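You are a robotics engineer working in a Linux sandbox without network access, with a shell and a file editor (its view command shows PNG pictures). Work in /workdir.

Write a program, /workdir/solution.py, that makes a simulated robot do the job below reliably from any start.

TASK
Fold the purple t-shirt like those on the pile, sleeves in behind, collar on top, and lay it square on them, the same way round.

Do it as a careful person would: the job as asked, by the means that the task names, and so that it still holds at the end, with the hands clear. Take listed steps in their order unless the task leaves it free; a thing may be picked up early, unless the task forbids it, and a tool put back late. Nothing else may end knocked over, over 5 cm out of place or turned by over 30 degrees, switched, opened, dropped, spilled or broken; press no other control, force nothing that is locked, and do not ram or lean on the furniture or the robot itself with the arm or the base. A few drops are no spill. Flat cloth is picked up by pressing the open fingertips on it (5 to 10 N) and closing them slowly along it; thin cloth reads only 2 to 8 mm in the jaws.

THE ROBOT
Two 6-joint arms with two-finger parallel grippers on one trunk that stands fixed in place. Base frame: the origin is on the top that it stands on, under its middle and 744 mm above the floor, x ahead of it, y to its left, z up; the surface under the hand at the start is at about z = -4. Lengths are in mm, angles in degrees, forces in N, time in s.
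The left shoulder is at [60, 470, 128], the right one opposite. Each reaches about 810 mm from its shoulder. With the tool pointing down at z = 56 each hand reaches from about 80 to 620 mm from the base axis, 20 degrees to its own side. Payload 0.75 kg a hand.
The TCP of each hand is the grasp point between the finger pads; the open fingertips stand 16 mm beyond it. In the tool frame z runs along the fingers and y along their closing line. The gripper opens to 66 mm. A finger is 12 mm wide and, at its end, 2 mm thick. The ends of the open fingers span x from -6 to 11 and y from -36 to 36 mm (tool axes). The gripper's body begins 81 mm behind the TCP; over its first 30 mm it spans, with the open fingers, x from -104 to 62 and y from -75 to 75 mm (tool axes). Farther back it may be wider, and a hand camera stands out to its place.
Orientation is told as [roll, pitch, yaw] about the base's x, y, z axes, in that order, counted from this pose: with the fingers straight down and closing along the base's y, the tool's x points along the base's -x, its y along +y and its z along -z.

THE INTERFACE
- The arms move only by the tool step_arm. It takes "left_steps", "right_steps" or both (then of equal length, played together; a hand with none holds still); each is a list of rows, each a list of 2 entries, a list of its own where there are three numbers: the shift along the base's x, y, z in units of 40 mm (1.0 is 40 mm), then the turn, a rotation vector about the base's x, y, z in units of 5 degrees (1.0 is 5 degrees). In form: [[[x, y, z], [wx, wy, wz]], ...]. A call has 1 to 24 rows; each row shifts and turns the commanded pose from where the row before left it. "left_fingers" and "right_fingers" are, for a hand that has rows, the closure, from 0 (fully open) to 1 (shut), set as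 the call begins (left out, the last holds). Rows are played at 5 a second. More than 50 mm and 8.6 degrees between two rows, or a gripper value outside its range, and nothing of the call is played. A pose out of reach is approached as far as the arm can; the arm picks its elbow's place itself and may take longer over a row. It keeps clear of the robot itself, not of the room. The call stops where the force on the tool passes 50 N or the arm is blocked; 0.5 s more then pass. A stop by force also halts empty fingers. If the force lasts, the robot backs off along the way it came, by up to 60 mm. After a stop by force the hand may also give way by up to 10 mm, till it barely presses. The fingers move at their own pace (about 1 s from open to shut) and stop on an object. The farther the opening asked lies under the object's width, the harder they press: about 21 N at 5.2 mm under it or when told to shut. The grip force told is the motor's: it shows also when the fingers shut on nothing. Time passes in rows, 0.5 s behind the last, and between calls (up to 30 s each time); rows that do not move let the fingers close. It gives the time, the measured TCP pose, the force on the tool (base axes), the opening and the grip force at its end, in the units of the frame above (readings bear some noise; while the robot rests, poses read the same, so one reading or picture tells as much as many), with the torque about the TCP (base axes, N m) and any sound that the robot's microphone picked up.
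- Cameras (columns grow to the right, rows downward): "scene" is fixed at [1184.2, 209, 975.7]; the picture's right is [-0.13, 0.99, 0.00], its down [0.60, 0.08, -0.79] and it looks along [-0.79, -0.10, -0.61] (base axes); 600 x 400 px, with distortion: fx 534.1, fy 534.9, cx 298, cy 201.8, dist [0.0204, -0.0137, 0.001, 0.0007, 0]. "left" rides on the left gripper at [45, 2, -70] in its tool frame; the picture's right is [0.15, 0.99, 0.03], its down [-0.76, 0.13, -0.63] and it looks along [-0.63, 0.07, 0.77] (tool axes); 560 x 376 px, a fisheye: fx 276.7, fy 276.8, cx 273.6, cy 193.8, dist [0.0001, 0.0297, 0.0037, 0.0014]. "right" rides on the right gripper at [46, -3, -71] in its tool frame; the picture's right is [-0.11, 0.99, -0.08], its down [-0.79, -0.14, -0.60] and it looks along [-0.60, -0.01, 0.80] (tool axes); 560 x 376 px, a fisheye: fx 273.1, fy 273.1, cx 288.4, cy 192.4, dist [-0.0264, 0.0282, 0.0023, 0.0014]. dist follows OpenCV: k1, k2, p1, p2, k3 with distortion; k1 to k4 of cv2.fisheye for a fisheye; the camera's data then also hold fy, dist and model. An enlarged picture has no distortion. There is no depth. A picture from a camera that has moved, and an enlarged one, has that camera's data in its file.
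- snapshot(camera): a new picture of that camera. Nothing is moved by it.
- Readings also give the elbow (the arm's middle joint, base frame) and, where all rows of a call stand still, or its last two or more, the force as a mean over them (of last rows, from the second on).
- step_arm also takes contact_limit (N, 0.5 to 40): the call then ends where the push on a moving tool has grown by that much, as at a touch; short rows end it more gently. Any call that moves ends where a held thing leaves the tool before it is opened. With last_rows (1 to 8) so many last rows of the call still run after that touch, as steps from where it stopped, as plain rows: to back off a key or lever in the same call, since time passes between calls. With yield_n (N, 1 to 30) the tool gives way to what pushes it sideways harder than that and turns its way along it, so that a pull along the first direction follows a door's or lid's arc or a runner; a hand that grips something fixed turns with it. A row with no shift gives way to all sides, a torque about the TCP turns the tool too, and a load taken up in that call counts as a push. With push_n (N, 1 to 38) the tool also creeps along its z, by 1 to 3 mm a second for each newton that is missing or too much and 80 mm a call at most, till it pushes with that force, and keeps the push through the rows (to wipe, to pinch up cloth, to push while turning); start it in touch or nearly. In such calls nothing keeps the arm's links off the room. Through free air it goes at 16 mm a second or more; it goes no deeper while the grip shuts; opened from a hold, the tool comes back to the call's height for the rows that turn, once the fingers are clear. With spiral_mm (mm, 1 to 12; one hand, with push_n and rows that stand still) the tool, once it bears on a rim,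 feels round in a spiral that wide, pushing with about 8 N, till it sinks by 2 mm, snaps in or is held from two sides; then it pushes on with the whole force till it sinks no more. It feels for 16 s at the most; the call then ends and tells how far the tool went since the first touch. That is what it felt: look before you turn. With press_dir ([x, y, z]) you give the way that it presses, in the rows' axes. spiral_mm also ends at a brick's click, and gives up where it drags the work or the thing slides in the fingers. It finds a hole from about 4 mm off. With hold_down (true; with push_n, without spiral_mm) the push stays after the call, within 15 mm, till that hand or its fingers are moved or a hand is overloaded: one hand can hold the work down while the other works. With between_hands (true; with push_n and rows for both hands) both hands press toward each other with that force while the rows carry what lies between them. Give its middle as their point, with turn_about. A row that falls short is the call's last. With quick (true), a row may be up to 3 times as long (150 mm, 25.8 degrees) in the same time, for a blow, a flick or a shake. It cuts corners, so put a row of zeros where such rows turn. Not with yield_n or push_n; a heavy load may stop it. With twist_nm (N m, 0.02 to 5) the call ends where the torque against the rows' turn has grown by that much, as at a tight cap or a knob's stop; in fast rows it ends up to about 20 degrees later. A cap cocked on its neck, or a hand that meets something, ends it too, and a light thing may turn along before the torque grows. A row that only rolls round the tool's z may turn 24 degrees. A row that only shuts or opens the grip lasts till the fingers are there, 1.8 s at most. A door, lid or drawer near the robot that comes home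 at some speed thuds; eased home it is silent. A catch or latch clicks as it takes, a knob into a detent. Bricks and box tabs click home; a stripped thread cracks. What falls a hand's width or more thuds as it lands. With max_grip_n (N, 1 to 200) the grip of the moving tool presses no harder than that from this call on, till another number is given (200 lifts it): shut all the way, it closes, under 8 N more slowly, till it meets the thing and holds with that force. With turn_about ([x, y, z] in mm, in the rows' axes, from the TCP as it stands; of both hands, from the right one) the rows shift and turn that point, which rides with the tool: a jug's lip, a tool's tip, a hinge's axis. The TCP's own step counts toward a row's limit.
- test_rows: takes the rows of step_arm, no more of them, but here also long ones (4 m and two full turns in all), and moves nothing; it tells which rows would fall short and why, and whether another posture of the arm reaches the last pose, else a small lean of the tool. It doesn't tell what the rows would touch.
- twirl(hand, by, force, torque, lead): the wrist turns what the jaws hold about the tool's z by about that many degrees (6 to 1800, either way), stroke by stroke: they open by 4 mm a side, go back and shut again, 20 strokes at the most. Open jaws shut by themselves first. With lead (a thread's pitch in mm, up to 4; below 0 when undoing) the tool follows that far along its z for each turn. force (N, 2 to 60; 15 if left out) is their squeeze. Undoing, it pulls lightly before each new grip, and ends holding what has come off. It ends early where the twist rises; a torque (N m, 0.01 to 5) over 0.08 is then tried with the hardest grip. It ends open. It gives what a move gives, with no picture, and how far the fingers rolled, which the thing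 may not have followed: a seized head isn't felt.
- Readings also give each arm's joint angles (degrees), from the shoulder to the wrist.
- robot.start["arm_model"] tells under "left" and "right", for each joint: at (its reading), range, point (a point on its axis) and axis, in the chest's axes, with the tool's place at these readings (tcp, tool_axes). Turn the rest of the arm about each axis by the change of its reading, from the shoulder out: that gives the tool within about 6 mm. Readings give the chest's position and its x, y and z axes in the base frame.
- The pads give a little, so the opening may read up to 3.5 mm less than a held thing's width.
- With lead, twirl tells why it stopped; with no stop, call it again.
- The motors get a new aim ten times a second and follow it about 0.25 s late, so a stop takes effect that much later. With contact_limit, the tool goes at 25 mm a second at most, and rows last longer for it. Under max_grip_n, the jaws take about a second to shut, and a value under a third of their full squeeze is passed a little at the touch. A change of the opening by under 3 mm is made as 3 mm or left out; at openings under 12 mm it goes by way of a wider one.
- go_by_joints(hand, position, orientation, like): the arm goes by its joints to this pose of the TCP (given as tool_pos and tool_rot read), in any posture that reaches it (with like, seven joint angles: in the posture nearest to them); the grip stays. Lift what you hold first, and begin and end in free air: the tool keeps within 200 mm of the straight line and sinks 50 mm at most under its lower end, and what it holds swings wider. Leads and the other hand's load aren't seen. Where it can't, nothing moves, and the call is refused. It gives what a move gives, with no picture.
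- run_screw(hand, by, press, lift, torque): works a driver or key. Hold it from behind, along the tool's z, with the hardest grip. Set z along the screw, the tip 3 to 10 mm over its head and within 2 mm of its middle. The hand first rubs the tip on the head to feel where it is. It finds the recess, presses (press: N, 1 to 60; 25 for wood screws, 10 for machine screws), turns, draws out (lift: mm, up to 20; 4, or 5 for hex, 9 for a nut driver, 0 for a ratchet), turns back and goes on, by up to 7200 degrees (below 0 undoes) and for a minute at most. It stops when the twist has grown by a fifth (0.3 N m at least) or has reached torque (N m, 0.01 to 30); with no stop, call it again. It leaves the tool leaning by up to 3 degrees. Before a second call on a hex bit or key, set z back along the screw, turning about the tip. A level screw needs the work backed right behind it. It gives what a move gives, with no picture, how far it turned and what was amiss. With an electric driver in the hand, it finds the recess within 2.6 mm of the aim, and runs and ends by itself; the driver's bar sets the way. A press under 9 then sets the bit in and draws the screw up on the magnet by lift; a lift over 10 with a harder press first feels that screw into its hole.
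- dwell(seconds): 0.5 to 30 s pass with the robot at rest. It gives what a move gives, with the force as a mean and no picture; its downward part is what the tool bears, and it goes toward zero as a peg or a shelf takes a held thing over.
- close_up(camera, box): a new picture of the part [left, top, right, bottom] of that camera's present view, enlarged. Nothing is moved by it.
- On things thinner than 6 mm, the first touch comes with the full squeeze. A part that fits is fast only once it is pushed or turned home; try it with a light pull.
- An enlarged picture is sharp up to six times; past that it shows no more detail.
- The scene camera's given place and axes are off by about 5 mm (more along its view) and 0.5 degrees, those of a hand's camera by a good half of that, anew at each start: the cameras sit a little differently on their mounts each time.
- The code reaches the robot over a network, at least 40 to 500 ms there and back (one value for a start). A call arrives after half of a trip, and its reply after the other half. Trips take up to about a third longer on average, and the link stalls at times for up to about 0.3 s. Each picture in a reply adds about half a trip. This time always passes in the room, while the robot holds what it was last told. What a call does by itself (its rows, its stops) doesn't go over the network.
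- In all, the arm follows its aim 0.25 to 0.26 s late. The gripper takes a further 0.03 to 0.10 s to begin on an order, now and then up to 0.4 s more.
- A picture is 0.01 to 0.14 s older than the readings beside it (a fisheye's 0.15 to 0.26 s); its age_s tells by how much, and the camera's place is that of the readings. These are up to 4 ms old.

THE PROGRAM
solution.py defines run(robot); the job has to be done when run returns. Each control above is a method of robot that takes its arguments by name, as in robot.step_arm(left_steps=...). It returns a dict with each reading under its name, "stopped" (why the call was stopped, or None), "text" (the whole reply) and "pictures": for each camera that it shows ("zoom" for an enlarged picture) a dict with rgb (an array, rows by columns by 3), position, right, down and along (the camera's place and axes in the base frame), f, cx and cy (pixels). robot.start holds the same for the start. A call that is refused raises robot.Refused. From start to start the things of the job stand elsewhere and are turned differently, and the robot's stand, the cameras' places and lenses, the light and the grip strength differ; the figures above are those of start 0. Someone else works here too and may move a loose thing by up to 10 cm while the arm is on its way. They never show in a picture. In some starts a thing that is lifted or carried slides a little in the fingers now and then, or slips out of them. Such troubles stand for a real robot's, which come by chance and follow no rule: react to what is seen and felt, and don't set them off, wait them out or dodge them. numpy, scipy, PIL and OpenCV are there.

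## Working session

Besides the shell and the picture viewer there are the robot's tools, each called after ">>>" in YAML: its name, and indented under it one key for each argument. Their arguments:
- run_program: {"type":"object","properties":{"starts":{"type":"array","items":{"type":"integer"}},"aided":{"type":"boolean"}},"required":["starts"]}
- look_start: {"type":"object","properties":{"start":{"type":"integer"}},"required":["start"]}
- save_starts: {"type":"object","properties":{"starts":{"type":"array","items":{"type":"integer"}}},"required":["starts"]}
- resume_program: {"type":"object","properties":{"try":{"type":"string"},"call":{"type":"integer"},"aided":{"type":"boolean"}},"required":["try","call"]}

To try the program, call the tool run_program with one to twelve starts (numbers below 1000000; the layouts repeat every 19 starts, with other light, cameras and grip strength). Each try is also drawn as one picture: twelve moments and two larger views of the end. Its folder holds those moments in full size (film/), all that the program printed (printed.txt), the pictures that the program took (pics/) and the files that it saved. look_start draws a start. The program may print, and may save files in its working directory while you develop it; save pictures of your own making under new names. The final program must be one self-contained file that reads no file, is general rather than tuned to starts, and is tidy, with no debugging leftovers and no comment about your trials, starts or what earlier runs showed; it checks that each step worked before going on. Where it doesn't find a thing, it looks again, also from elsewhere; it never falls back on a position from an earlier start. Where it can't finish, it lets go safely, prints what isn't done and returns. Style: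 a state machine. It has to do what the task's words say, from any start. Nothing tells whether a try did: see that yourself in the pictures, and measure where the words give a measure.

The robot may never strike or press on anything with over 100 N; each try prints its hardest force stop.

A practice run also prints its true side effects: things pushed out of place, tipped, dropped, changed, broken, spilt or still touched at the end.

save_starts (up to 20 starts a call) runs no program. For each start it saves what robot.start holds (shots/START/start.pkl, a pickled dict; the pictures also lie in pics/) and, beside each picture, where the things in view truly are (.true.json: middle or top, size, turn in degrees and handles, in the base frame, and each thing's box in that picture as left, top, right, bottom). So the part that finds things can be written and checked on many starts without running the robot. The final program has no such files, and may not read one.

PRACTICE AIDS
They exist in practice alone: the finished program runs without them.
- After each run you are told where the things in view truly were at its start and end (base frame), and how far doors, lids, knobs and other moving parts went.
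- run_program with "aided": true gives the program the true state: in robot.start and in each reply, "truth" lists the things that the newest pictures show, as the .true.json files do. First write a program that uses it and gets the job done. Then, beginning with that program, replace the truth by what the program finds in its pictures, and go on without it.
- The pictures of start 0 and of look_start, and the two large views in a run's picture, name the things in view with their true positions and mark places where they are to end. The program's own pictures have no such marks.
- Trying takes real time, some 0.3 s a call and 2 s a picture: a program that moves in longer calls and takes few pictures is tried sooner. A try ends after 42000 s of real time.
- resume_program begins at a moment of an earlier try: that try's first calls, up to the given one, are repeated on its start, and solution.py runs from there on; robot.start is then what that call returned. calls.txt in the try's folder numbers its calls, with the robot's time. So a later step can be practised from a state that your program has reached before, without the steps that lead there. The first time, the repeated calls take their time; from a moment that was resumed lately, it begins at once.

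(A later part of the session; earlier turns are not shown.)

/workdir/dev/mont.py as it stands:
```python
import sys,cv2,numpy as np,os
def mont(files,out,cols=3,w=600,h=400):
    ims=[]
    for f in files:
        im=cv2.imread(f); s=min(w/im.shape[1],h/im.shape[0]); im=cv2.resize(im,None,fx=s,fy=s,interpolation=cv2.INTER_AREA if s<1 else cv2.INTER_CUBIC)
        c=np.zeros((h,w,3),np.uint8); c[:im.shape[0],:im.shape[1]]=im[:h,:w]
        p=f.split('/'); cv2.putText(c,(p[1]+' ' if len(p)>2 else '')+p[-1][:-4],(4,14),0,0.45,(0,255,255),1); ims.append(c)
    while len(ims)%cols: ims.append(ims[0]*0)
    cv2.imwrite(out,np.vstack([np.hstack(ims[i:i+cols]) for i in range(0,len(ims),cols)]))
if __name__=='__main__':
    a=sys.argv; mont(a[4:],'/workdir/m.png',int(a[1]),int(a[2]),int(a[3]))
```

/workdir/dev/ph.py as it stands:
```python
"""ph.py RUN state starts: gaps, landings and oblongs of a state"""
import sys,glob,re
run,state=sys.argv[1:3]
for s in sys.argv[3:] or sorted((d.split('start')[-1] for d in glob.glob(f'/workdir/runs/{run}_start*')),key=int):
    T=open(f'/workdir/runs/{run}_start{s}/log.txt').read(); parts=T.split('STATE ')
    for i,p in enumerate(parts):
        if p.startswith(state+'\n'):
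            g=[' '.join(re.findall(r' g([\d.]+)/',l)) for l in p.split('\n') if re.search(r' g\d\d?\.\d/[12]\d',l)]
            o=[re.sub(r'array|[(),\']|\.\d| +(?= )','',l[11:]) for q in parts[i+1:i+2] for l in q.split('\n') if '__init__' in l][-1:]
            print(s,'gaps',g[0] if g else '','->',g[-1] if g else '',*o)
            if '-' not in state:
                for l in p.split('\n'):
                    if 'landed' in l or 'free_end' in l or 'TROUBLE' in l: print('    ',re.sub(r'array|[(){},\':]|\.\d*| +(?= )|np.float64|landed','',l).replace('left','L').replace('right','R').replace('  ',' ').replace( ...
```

View /workdir/m1.png

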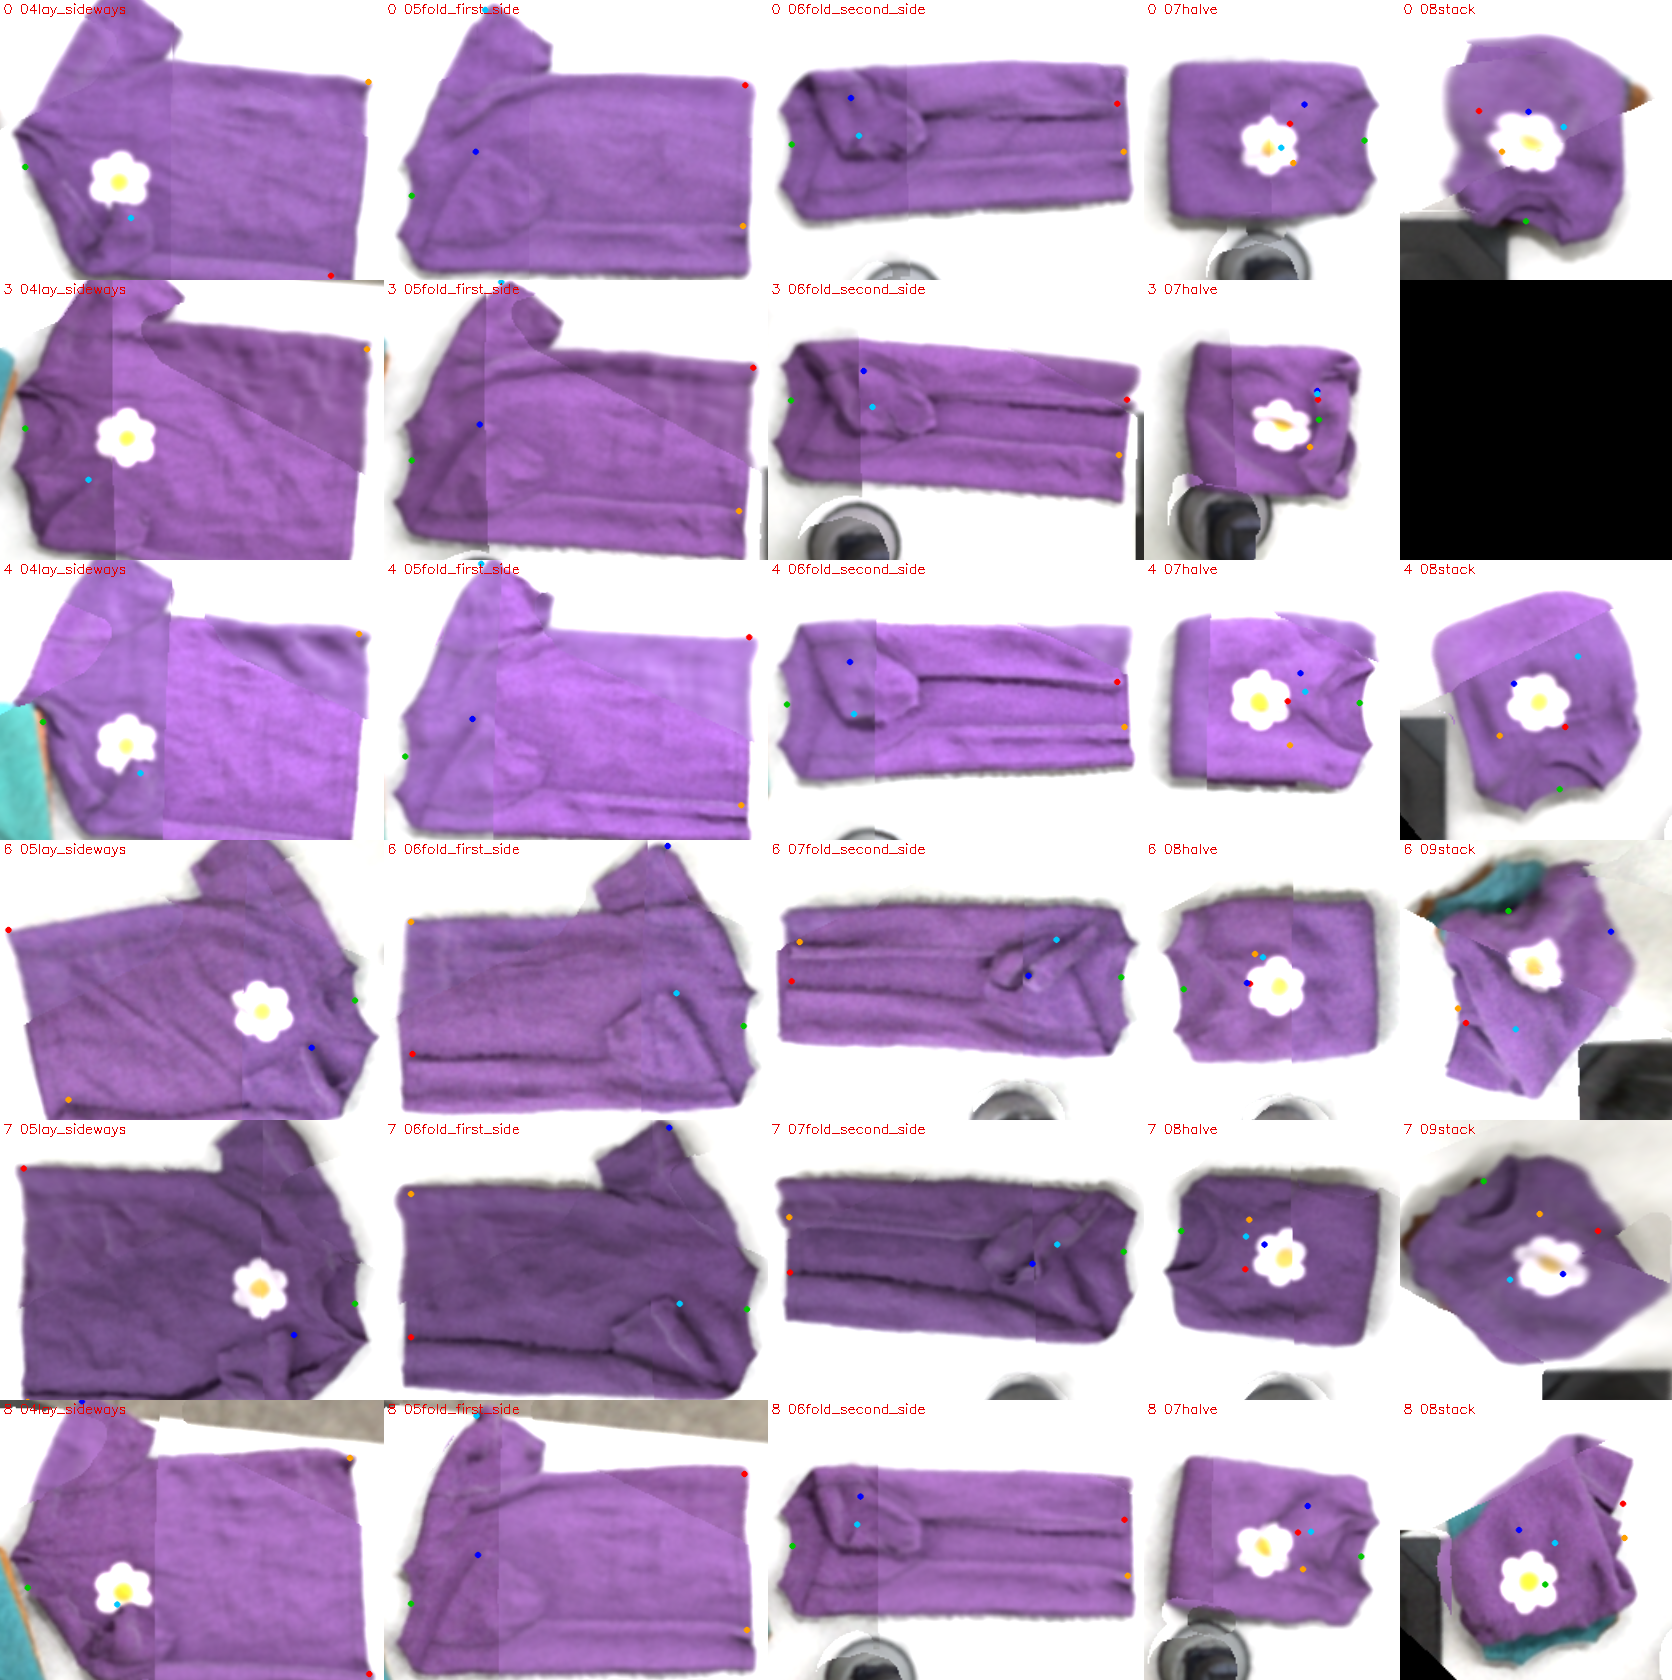

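View /workdir/m2.png

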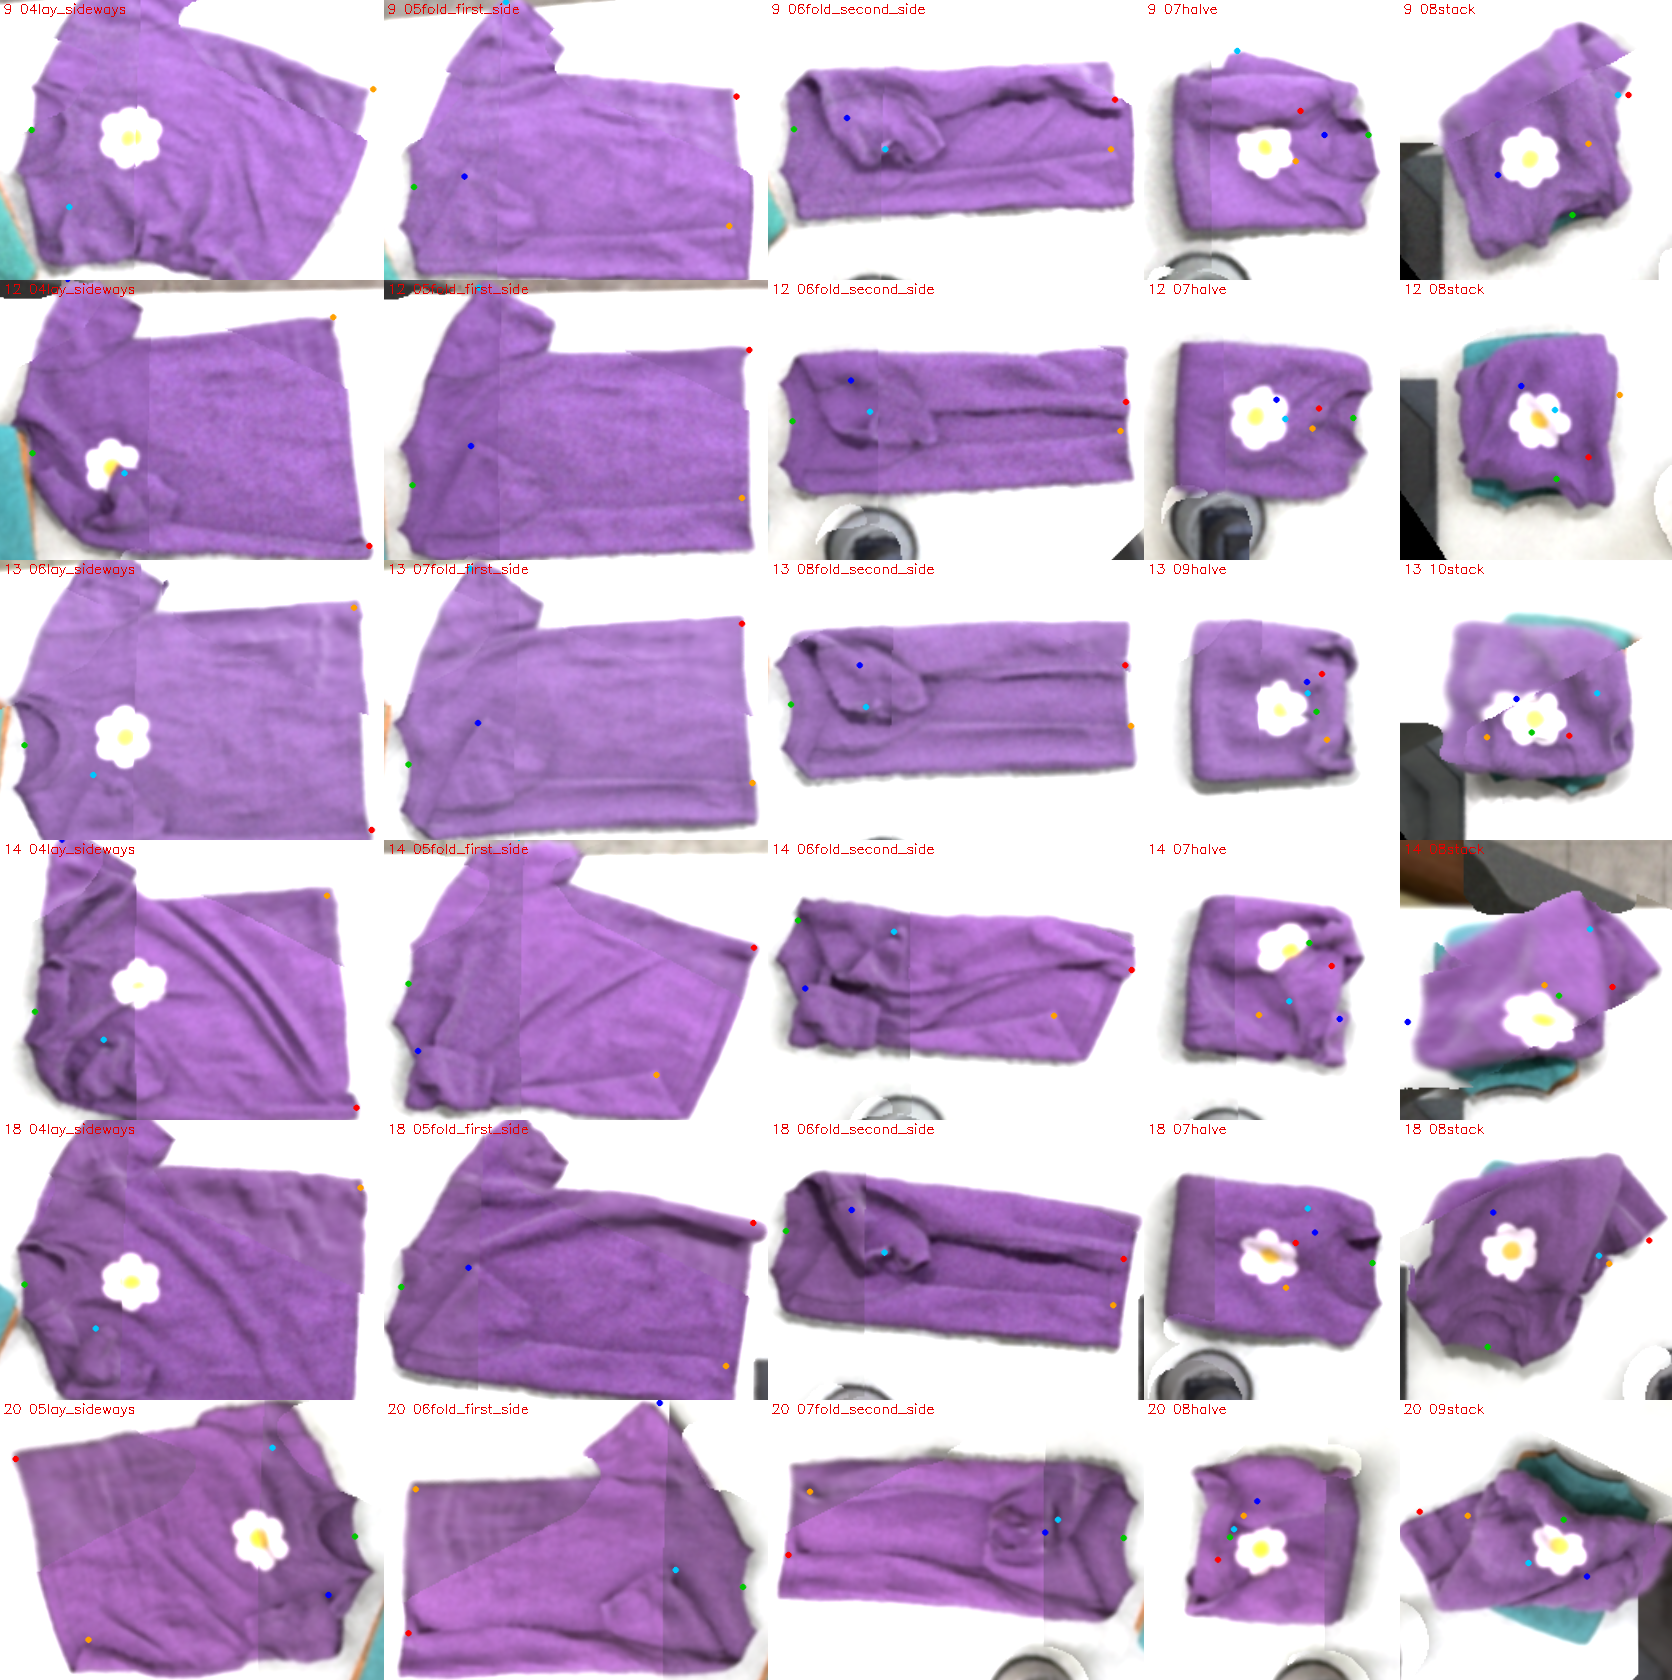

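```bash
cd /workdir && for s in 0 3 4 6 7 8 9 12 13 14 18 20; do echo "== $s $(head -1 runs/015_start$s/log.txt)"; grep slide_of runs/015_start$s/log.txt; grep "LOOK halve" runs/015_start$s/log.txt; done; python dev/ph.py 015 halve; python dev/ph.py 015 stack
```

```text
== 0 {'scoop': 8, 'spare3': 25, 'past': 5, 'z3': 25, 'inset4': 38, 'pitch': 20, 'back': 0.85, 'pull': 0}
   slide_of [0. 0.] [-10.  -6.] [[253.0, -272.0, 13.0], [193.0, -280.0, 13.0]]
   slide_of [-21.7 238.4] [-57.7 234.4] [[189.0, -35.0, 13.0], [131.0, -36.0, 12.0]]
LOOK halve 47644.0 {'own_corners': [[189.0, -34.0, 8.0], [140.0, -38.0, 3.0], [213.0, -52.0, 10.0], [159.0, -23.0, 0.0]], 'neck': [168.0, -127.0, -3.0], 'top_z': 33.0, 'lies_open': 0.32}
== 3 {'scoop': 8, 'spare3': 25, 'past': 5, 'z3': 42, 'inset4': 55, 'pitch': 45, 'back': 0.85, 'pull': 5}
   slide_of [0. 0.] [-2.  4.] [[183.0, -342.0, 18.0], [114.0, -332.0, 9.0]]
   slide_of [ 17.  244.7] [-29.  226.7] [[153.0, -120.0, 18.0], [84.0, -108.0, 8.0]]
LOOK halve 37868.0 {'own_corners': [[146.0, -117.0, 4.0], [87.0, -107.0, 1.0], [157.0, -116.0, 22.0], [153.0, -116.0, 5.0]], 'neck': [121.0, -118.0, 27.0], 'top_z': 56.0, 'lies_open': 0.25}
== 4 {'scoop': 8, 'spare3': 25, 'past': 5, 'z3': 42, 'inset4': 38, 'pitch': 20, 'back': 0.85, 'pull': 0}
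   slide_of [0. 0.] [-18.  -8.] [[237.0, -312.0, 12.0], [181.0, -321.0, 13.0]]
   slide_of [-21.  214.1] [  7.  194.1] [[252.0, -112.0, 10.0], [196.0, -121.0, 12.0]]
LOOK halve 50356.0 {'own_corners': [[249.0, -110.0, 6.0], [194.0, -113.0, 6.0], [284.0, -126.0, 18.0], [261.0, -132.0, -4.0]], 'neck': [247.0, -200.0, -3.0], 'top_z': 28.0, 'lies_open': 0.34}
== 6 {'scoop': 8, 'spare3': 25, 'past': 5, 'z3': 25, 'inset4': 38, 'pitch': 45, 'back': 0.85, 'pull': 0}
   slide_of [0. 0.] [8. 4.] [[190.0, 280.0, 5.0], [239.0, 270.0, 16.0]]
   slide_of [   2.9 -243. ] [  22.9 -231. ] [[209.0, 45.0, 7.0], [249.0, 34.0, 17.0]]
LOOK halve 48572.0 {'own_corners': [[209.0, 43.0, 3.0], [246.0, 37.0, 6.0], [210.0, 47.0, 5.0], [242.0, 27.0, 13.0]], 'neck': [202.0, 126.0, -1.0], 'top_z': 34.0, 'lies_open': 0.32}
== 7 {'scoop': 8, 'spare3': 25, 'past': 5, 'z3': 42, 'inset4': 38, 'pitch': 20, 'back': 0.85, 'pull': 5}
   slide_of [0. 0.] [18. -2.] [[193.0, 290.0, 14.0], [262.0, 291.0, 13.0]]
   slide_of [   3.8 -255.3] [  11.8 -249.3] [[194.0, 45.0, 14.0], [265.0, 43.0, 13.0]]
LOOK halve 47692.0 {'own_corners': [[199.0, 46.0, 6.0], [261.0, 41.0, 8.0], [230.0, 22.0, 5.0], [240.0, 45.0, 15.0]], 'neck': [247.0, 126.0, 1.0], 'top_z': 51.0, 'lies_open': 0.32}
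== 8 {'scoop': 8, 'spare3': 25, 'past': 5, 'z3': 42, 'inset4': 55, 'pitch': 45, 'back': 0.85, 'pull': 0}
   slide_of [0. 0.] [-4.  0.] [[203.0, -317.0, 18.0], [133.0, -321.0, 18.0]]
   slide_of [ -1.  222.3] [-25.  202.3] [[179.0, -118.0, 19.0], [112.0, -118.0, 18.0]]
LOOK halve 45460.0 {'own_corners': [[167.0, -117.0, 7.0], [121.0, -123.0, 9.0], [200.0, -129.0, 14.0], [168.0, -133.0, 6.0]], 'neck': [137.0, -196.0, 8.0], 'top_z': 40.0, 'lies_open': 0.3}
== 9 {'scoop': 8, 'spare3': 25, 'past': 5, 'z3': 25, 'inset4': 38, 'pitch': 20, 'back': 0.85, 'pull': 5}
   slide_of [0. 0.] [16. 14.] [[275.0, -299.0, 9.0], [213.0, -294.0, 1.0]]
   slide_of [  6.9 213.9] [-25.1 189.9] [[230.0, -116.0, 11.0], [169.0, -114.0, -1.0]]
LOOK halve 47288.0 {'own_corners': [[234.0, -120.0, 4.0], [171.0, -114.0, -4.0], [204.0, -150.0, -7.0], [309.0, -41.0, -2.0]], 'neck': [204.0, -205.0, -7.0], 'top_z': 34.0, 'lies_open': 0.32}
== 12 {'scoop': 8, 'spare3': 25, 'past': 5, 'z3': 25, 'inset4': 55, 'pitch': 20, 'back': 0.85, 'pull': 0}
   slide_of [0. 0.] [6. 4.] [[185.0, -319.0, 11.0], [149.0, -312.0, 4.0]]
   slide_of [ -1.1 226. ] [-35.1 196. ] [[144.0, -125.0, 11.0], [108.0, -120.0, 4.0]]
LOOK halve 42740.0 {'own_corners': [[141.0, -126.0, 2.0], [116.0, -118.0, -2.0], [152.0, -73.0, 13.0], [128.0, -84.0, -4.0]], 'neck': [129.0, -169.0, 0.0], 'top_z': 29.0, 'lies_open': 0.28}
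== 13 {'scoop': 8, 'spare3': 25, 'past': 5, 'z3': 25, 'inset4': 55, 'pitch': 45, 'back': 0.85, 'pull': 5}
   slide_of [0. 0.] [-14. -26.] [[270.0, -301.0, 14.0], [194.0, -308.0, 8.0]]
   slide_of [-21.8 199.3] [  6.2 191.3] [[295.0, -90.0, 13.0], [211.0, -95.0, 8.0]]
LOOK halve 37512.0 {'own_corners': [[294.0, -88.0, 8.0], [212.0, -94.0, 5.0], [284.0, -69.0, 26.0], [270.0, -70.0, 5.0]], 'neck': [247.0, -81.0, 26.0], 'top_z': 51.0, 'lies_open': 0.26}
== 14 {'scoop': 8, 'spare3': 25, 'past': 5, 'z3': 42, 'inset4': 55, 'pitch': 20, 'back': 0.85, 'pull': 5}
   slide_of [0. 0.] [ 0. -4.] [[210.0, -286.0, 1.0], [153.0, -189.0, 0.0]]
   slide_of [ 23.4 188.6] [ 27.4 152.6] [[232.0, -130.0, -1.0], [179.0, -33.0, 0.0]]
LOOK halve 39000.0 {'own_corners': [[232.0, -130.0, -3.0], [171.0, -39.0, -2.0], [166.0, -140.0, 36.0], [188.0, -77.0, 1.0]], 'neck': [261.0, -102.0, 19.0], 'top_z': 51.0, 'lies_open': 0.26}
== 18 {'scoop': 8, 'spare3': 25, 'past': 5, 'z3': 42, 'inset4': 38, 'pitch': 45, 'back': 0.85, 'pull': 5}
   slide_of [0. 0.] [0. 0.] [[211.0, -337.0, 11.0], [153.0, -324.0, 3.0]]
   slide_of [ 29.4 236. ] [-20.6 224. ] [[187.0, -118.0, 11.0], [130.0, -100.0, 3.0]]
LOOK halve 47360.0 {'own_corners': [[188.0, -114.0, 4.0], [132.0, -102.0, 2.0], [201.0, -138.0, 20.0], [231.0, -129.0, 4.0]], 'neck': [163.0, -210.0, -2.0], 'top_z': 34.0, 'lies_open': 0.31}
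== 20 {'scoop': 8, 'spare3': 25, 'past': 5, 'z3': 25, 'inset4': 55, 'pitch': 45, 'back': 0.85, 'pull': 0}
   slide_of [0. 0.] [10. -6.] [[178.0, 310.0, 1.0], [257.0, 283.0, 8.0]]
   slide_of [  -2.  -220.5] [   8.  -198.5] [[177.0, 121.0, 1.0], [243.0, 95.0, 10.0]]
LOOK halve 38880.0 {'own_corners': [[179.0, 124.0, -3.0], [234.0, 92.0, 7.0], [252.0, 75.0, 6.0], [217.0, 104.0, 3.0]], 'neck': [207.0, 109.0, 21.0], 'top_z': 48.0, 'lies_open': 0.26}
0 gaps 3.4 2.9 -> 3.4 2.8  [245 193] [169.  -6] -90 beyond 12
      L [116 117 -4 -87 8 0] [-0 0 4] R [282 116 -4 92 -8 19] [1 1 7]
      TROUBLE [3] L [ 94 -52 21 -87 -8 13] R [248 -49 21 92 -12 38 ]
      L [ 94 -48 21 -87 -8 13] [-0 -1 -2] R [247 -50 21 92 -12 38 ] [-1 1 5]
      TROUBLE [3] L [ 94 -52 21 -87 -8 13] R [248 -49 21 92 -12 38 ]
3 gaps 2.8 2.5 -> 2.8 2.5  [203 182] [119 -57] -94 beyond 5
      TROUBLE [1] L [ 95 74 36 -94 7 -8] R [248 58 36 85 -7 4]
      TROUBLE [1] L [ 95 70 -4 -94 7 -8] R [249 58 -4 85 -7 4]
      L [ 95 74 -4 -94 7 -8] [ 0 -2 4] R [248 58 -4 85 -7 4] [-0 -0 11]
      TROUBLE [1] L [ 95 70 -3 -94 7 -8] R [249 58 -0 85 -7 4]
      TROUBLE [1] L [ 95 70 -3 -94 7 -8] R [249 58 2 85 -7 4]
      TROUBLE [0 0 4 0] L [ 52 -20 176 -94 -52 -52] R [193 -34 176 85 -12 38 ]
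      L [ 44 -117 38 -94 -13 -8 ] [ 0 0 -2] R [ 186 -132 38 85 -12 38 ] [-0 1 4]
4 gaps 2.3 2.3 -> 1.9 2.3  [241 205] [249 -87] -94 beyond 9
      L [300 77 -4 -89 -8 -0] [-0 0 6] R [125 83 -4 90 8 0] [-1 2 3]
      L [ 327 -132 38 -89 9 -22] [-2 0 -8] R [ 164 -127 38 90 -0 40 ] [-0 1 6]
6 gaps 2.6 3.2 -> 2.6 3.2  [244 194] [212.  7] 93 beyond 14
      TROUBLE [3] L [ 105 -111 36 -91 7 -4] R [ 272 -120 36 88 -8 0]
      TROUBLE [3] L [ 105 -115 -4 -91 7 -4] R [ 273 -120 -4 88 -8 0]
      L [ 105 -111 -4 -91 7 -4] [-0 -1 3] R [ 272 -120 -4 88 -8 0] [-1 0 2]
      TROUBLE [3] L [ 105 -115 -7 -91 7 -4] R [ 273 -120 -6 88 -8 0]
      TROUBLE [2] L [136 65 21 -91 -5 -31] R [291 61 21 88 5 5]
      L [134 67 21 -91 -5 -31] [ 0 -2 6] R [289 58 21 88 5 5] [-0 1 -1]
      TROUBLE [2] L [136 65 21 -91 -5 -31] R [291 61 21 88 5 5]
7 gaps 3.5 2.0 -> 3.1 2.0  [243 194] [212 8] 84 beyond 11
      L [ 114 -100 -4 -93 7 -4] [-1 0 1] R [ 278 -124 -4 86 -8 0] [ 0 -0 10]
      TROUBLE [3] L [142 59 38 -93 -2 -39] R [293 44 38 86 5 -5]
      L [139 60 38 -93 -2 -39] [ 0 -1 3] R [291 38 38 86 5 -5] [-0 0 2]
      TROUBLE [3] L [142 59 38 -93 -2 -39] R [293 44 38 86 5 -5]
8 gaps 1.5 4.8 -> 1.5 3.7  [237 188] [155.  -81] -97 beyond 12
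      TROUBLE [1] L [ 92 89 -4 -90 7 -4] R [261 72 -4 89 -7 8]
      L [ 94 89 -4 -90 7 -4] [-2 -0 6] R [258 68 -4 89 -7 8] [ 0 1 10]
      TROUBLE [3] L [ 92 89 -5 -90 7 -4] R [261 72 -1 89 -7 8]
      L [ 73 -119 38 -90 -13 -8 ] [ 0 2 -4 ] R [ 225 -138 38 89 0 40 ] [-0 0 6 ]
9 gaps 3.2 2.6 -> 3.2 2.6  [235 198] [187 -81] -90 beyond 20
      L [136 87 -4 -87 8 0] [ 0 -1 4] R [300 86 -4 92 -8 15] [0 0 3]
      L [ 116 -139 21 -87 -8 -13] [-0 0 -3 ] R [ 267 -140 21 92 -1 40 ] [-0 0 4]
12 gaps 1.9 2.7 -> 1.9 2.7  [227.  187] [125 -61] -94 beyond 12
      TROUBLE [4] L [ 81 87 36 -88 8 -7] R [234 85 36 91 -8 7]
      TROUBLE [5] L [ 80 86 -4 -88 8 -7] R [237 88 -4 91 -8 7]
      L [ 81 87 -4 -88 8 -7] [-1 -0 5] R [234 85 -4 91 -8 7] [0 1 8]
      TROUBLE [5] L [ 80 86 -7 -88 8 -7] R [237 88 -0 91 -8 7]
      TROUBLE [5] L [ 80 86 -6 -88 8 -7] R [237 88 2 91 -8 7]
      TROUBLE [5] L [ 80 86 -4 -88 8 -7] R [237 88 4 91 -8 7]
      L [ 57 -131 21 -88 -13 -8 ] [-1 4 -3] R [ 198 -133 21 91 -12 46] [2 1 4]
13 gaps 2.4 3.2 -> 2.4 3.2  [192 192] [260 -22] -90 beyond 9
      L [302 103 -4 -88 -8 -0] [-0 -0 7 ] R [138 95 -4 92 8 0] [-0 2 -0]
      L [330 -88 21 -88 -0 -16 ] [-1 -1 -0] R [178 -95 21 92 -1 40 ] [0 3 4]
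14 gaps 3.5 4.9 -> 3.2 4.6  [198 196] [215 -53] -97 beyond 9
      L [289 117 -4 -96 -7 1 ] [ 0 -0 4] R [134 125 -4 83 9 10] [ 0 3 14]
      L [ 275 -119 38 -96 -0 -16 ] [-3 3 -5] R [ 132 -112 38 83 5 31] [ 1 -0 3]
18 gaps 3.1 2.7 -> 3.1 2.3  [252 186. ] [165 -85] -97 beyond 10
      L [150 80 -4 -97 7 -1 ] [-0 -0 5] R [309 53 -4 82 -6 8] [ 1 0 11]
      L [ 89 -110 38 -97 -5 -5] [-0 -1 1] R [ 236 -135 38 82 5 39] [0 2 5 ]
20 gaps 3.0 2.3 -> 3.0 2.3  [192 197] [200 53] 87 beyond 9
      TROUBLE [3] L [104 -86 36 -93 8 -0] R [277 -95 36 86 -8 0]
      TROUBLE [5] L [102 -86 -4 -93 8 -0] R [276 -95 -4 86 -8 0]
      L [104 -86 -4 -93 8 -0] [ 0 -0 3] R [277 -95 -4 86 -8 0] [0 0 7]
      L [124 128 21 -93 -5 -31] [-0 0 5] R [286 119 21 86 0 16 ] [ 0 -2 -3]
0 gaps 4.1 4.3 -> 3.9 4.2  [229 207. ] [272 311] 173 beyond 16
      TROUBLE [5] L [ 84 -45 36 -69 3 14 ] R [255 -44 36 90 -7 -12]
      TROUBLE [7] L [ 86 -46 -4 -69 3 14 ] R [256 -44 -4 90 -7 -12]
      L [ 84 -45 -4 -69 3 14 ] [-1 -0 6] R [255 -44 -4 90 -7 -12] [0 0 7]
      TROUBLE [6] L [ 86 -46 -1 -69 3 14 ] R [256 -44 -4 90 -7 -12]
      TROUBLE [4] L [ 86 -46 1 -69 3 14 ] R [256 -44 -3 90 -7 -12]
      TROUBLE [0 0 0 0 0 1] L [ 374 367 217 -169 -24 -21] R [349 226 217 -9 0 74 ]
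      L [ 239 390 51 -169 -22 -9] [-0 0 -0] R [215 249 51 -9 0 48 ] [ 5 -2 -3]
3 gaps  ->   [214 173] [254 226] 162 beyond 7
      TROUBLE [3 0 0] L [ 36 -26 186 -154 -83 22] R [ 201 -178 186 85 -5 32]
      TROUBLE [21] L [ 36 -96 36 -154 -32 -24] R [ 201 -108 36 85 -5 32]
      TROUBLE [24] L [ 38 -103 -4 -154 -32 -24] R [ 205 -102 -4 85 -5 32]
      TROUBLE [25] L [ 34 -92 15 -153 -33 -23] R [ 205 -102 -4 85 -5 32]
4 gaps 7.2 4.2 -> 6.5 3.4  [240 217] [195 226] -166 beyond 13
      L [ 154 -116 -4 -94 7 -8] [ 1 -4 11] R [ 345 -130 -4 85 -8 0] [-0 -0 5]
      TROUBLE [1] L [ 140 297 51 -173 -16 -27] R [159 137 51 7 -22 22]
      L [ 138 296 51 -173 -16 -27] [3 0 5] R [158 134 51 7 -22 22] [ 6 0 -9]
      TROUBLE [1] L [ 140 297 51 -173 -16 -27] R [159 137 51 7 -22 22]
6 gaps 3.5 3.5 -> 3.5 3.5  [164 238] [ 239 -293] 51 beyond 64
      TROUBLE [7] L [123 38 -4 -86 8 -11] R [308 52 -4 93 -8 7]
      L [122 39 -4 -86 8 -11] [-1 1 4] R [305 50 -4 93 -8 7] [0 3 4]
      L [ 291 -241 51 -157 28 -48] [ 0 -1 0] R [ 351 -385 51 22 8 30] [-1 0 1]
7 gaps 3.9 7.8 -> 3.5 6.2  [249 225] [ 302 -333] 38 beyond 14
      TROUBLE [1] L [132 50 -4 -95 8 -0] R [304 39 -4 84 -8 0]
      L [130 53 -4 -95 8 -0] [-0 -2 5] R [303 35 -4 84 -8 0] [ 1 0 11]
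      TROUBLE [2] L [132 50 -5 -95 8 -0] R [304 39 -6 84 -8 0]
      TROUBLE [0 0 0 0 0 5] L [ 183 -305 215 -145 -0 -86 ] R [ 273 -433 215 35 2 32 ]
      TROUBLE [7 0 0] L [ 205 -305 171 -145 -0 -74 ] R [ 294 -433 171 35 2 32 ]
      L [ 296 -243 51 -145 14 -54] [-3 -2 -2] R [ 385 -371 51 35 2 32 ] [-1 -0 7]
8 gaps 3.7 4.1 -> 3.3 4.1  [192 223] [150 236] -157 beyond 46
      TROUBLE [2] L [ 64 -103 36 32 -22 -24 ] R [ 234 -125 36 82 -4 28]
      TROUBLE [10] L [ 66 -105 -4 32 -22 -24 ] R [ 237 -125 -4 82 -4 28]
      L [ 64 -103 -4 32 -22 -24 ] [-1 -2 8] R [ 234 -125 -4 82 -4 28] [ 2 1 13]
      TROUBLE [11] L [ 66 -105 -6 32 -22 -24 ] R [ 237 -125 -0 82 -4 28]
      TROUBLE [11] L [ 66 -105 -7 32 -22 -24 ] R [ 237 -125 2 82 -4 28]
      TROUBLE [1] L [ 70 302 51 -31 -13 -8 ] R [110 168 51 18 -32 23]
      L [ 69 301 51 -31 -13 -8 ] [-0 4 3] R [113 165 51 18 -32 23] [1 2 3]
      TROUBLE [1] L [ 70 302 51 -31 -13 -8 ] R [110 168 51 18 -32 23]
9 gaps 4.5 4.8 -> 3.8 4.2  [210 216] [179 238] -156 beyond 42
      TROUBLE [7] L [ 98 -116 36 -90 7 -8] R [ 279 -117 36 89 -8 0]
      TROUBLE [10] L [ 97 -121 -4 -90 7 -8] R [ 278 -116 -4 89 -8 0]
      L [ 98 -116 -4 -90 7 -8] [ 0 -2 5] R [ 279 -117 -4 89 -8 0] [-0 -0 5]
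      TROUBLE [10] L [ 97 -121 -6 -90 7 -8] R [ 278 -116 -7 89 -8 0]
      L [ 104 295 51 -157 -24 -20] [-0 1 5] R [166 144 51 22 -32 23] [ 0 -2 -1]
12 gaps 3.1 8.2 -> 2.7 6.1  [184 185] [122 228] -176 beyond 26
      TROUBLE [15] L [ 38 -103 36 -153 -35 -26] R [ 205 -114 36 86 -5 32]
      TROUBLE [13] L [ 43 -108 -4 -153 -35 -26] R [ 208 -111 -4 86 -5 32]
      L [ 38 -103 -4 -153 -35 -26] [-0 -2 9] R [ 205 -114 -4 86 -5 32] [2 6 9]
      TROUBLE [13] L [ 43 -108 -2 -153 -35 -26] R [ 208 -111 -1 86 -5 32]
      TROUBLE [14] L [ 56 -109 -2 -153 -35 -26] R [ 194 -110 -1 86 -5 32]
      L [ 58 296 51 -234 -5 -5] [-1 3 2 ] R [ 73 158 51 6 -22 22] [10 2 2]
13 gaps 6.8 3.6 -> 5.6 3.6  [181 224] [207 258. ] 177 beyond 8
      L [174 -63 -4 -90 8 -0 ] [-1 -1 6] R [341 -64 -4 89 -8 -12 ] [0 1 4]
      L [ 174 334 51 -187 -32 0 ] [-1 -0 6] R [155 186 51 -7 -23 32] [ 3 0 -4]
14 gaps 4.1 4.1 -> 3.8 3.5  [154 272] [313 279. ] -159 beyond 39
      L [130 -82 -4 -97 7 -1 ] [-0 0 6] R [ 299 -104 -4 82 -8 -2] [ 0 0 10]
      TROUBLE [3] L [146 -86 1 -97 7 -1 ] R [ 284 -102 3 82 -8 -2]
      L [ 242 377 51 -177 -5 -5] [-0 0 2] R [248 224 51 2 0 48 ] [9 0 5]
18 gaps 3.5 3.9 -> 3.5 3.9  [274 161] [208 183. ] 122 beyond 51
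      TROUBLE [8] L [ 82 -116 36 -107 4 -13] R [ 247 -137 36 82 -6 12]
      TROUBLE [8] L [ 81 -116 -4 -107 4 -13] R [ 247 -137 -4 82 -6 12]
      L [ 82 -116 -4 -107 4 -13] [-0 0 5] R [ 247 -137 -4 82 -6 12] [0 0 9]
      TROUBLE [8] L [ 81 -116 -2 -107 4 -13] R [ 247 -137 -0 82 -6 12]
      TROUBLE [8] L [ 81 -116 -0 -107 4 -13] R [ 247 -137 3 82 -6 12]
      L [ 192 321 51 -215 -8 13] [-1 -0 1] R [128 187 51 -25 -7 31] [ 0 -1 1]
20 gaps 4.2 4.6 -> 3.8 4.2  [135 300] [ 134 -216] 9 beyond 36
      L [112 99 -4 -93 8 -0] [ 0 -1 5] R [296 89 -4 86 -7 16] [ 2 2 10]
      L [ 202 -188 51 -202 9 -30] [-3 -0 0] R [ 142 -333 51 -22 13 -8 ] [-0 -4 3]
```

```bash
cd /workdir && python dev/mont.py 4 480 320 $(for s in 0 4 7 6 18 12; do ls runs/015_start$s/pics/*zoom.png; done)
```

```text
(no output)
```

View /workdir/m.png

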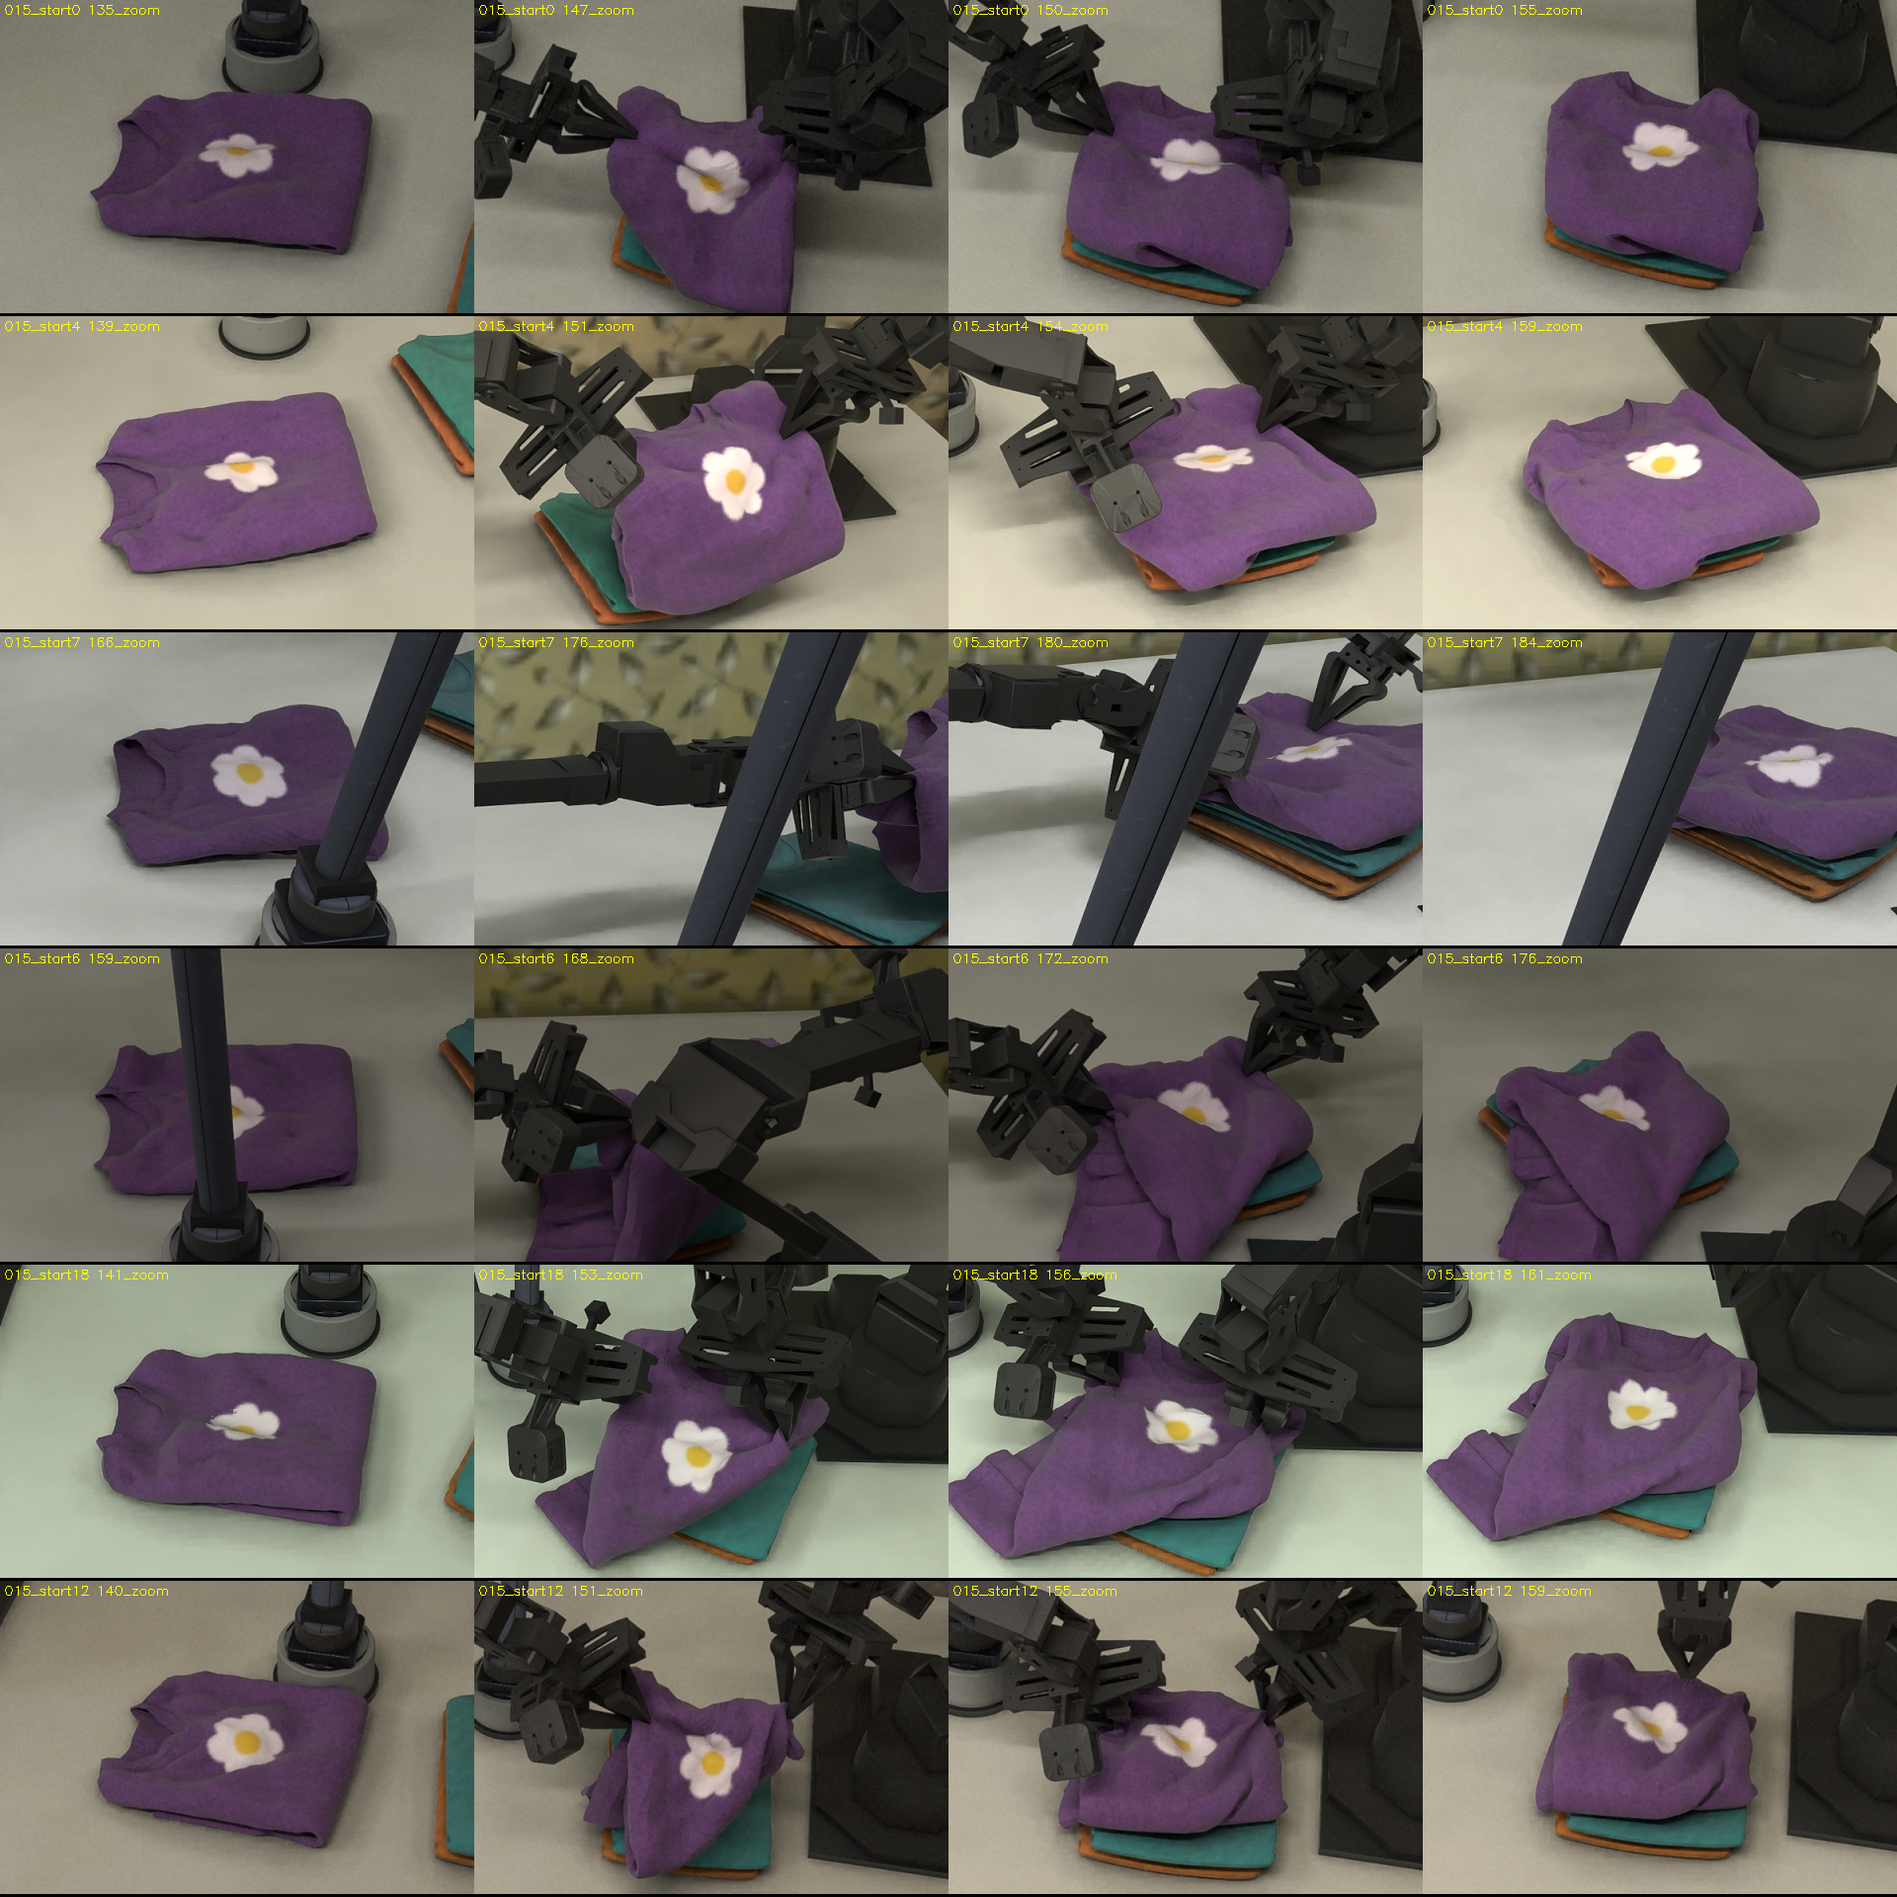

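```bash
cd /workdir; for s in 0 4 7 13 12; do grep "LOOK stack" runs/015_start$s/log.txt | sed 's/.*neck/neck/'; done; for s in 0 3 4 6 13 20; do grep "LOOK fold_second" runs/015_start$s/log.txt | sed 's/.*neck/neck/'; done; python dev/mont.py 4 480 320 $(for s in 13 9; do ls runs/015_start$s/pics/*zoom.png; done)
```

```text
neck': [167.0, 327.0, 39.0], 'top_z': 81.0, 'lies_open': 0.31}
neck': [80.0, 206.0, 38.0], 'top_z': 74.0, 'lies_open': 0.35}
neck': [408.0, -272.0, 43.0], 'top_z': 92.0, 'lies_open': 0.32}
neck': [169.0, 268.0, 45.0], 'top_z': 92.0, 'lies_open': 0.25}
neck': [42.0, 203.0, 35.0], 'top_z': 79.0, 'lies_open': 0.24}
neck': [202.0, 135.0, -3.0], 'top_z': 27.0, 'lies_open': 0.52}
neck': [182.0, 78.0, -3.0], 'top_z': 27.0, 'lies_open': 0.5}
neck': [209.0, 101.0, -3.0], 'top_z': 31.0, 'lies_open': 0.54}
neck': [195.0, -132.0, -1.0], 'top_z': 42.0, 'lies_open': 0.52}
neck': [221.0, 117.0, 2.0], 'top_z': 36.0, 'lies_open': 0.53}
neck': [199.0, -109.0, -5.0], 'top_z': 26.0, 'lies_open': 0.53}
```

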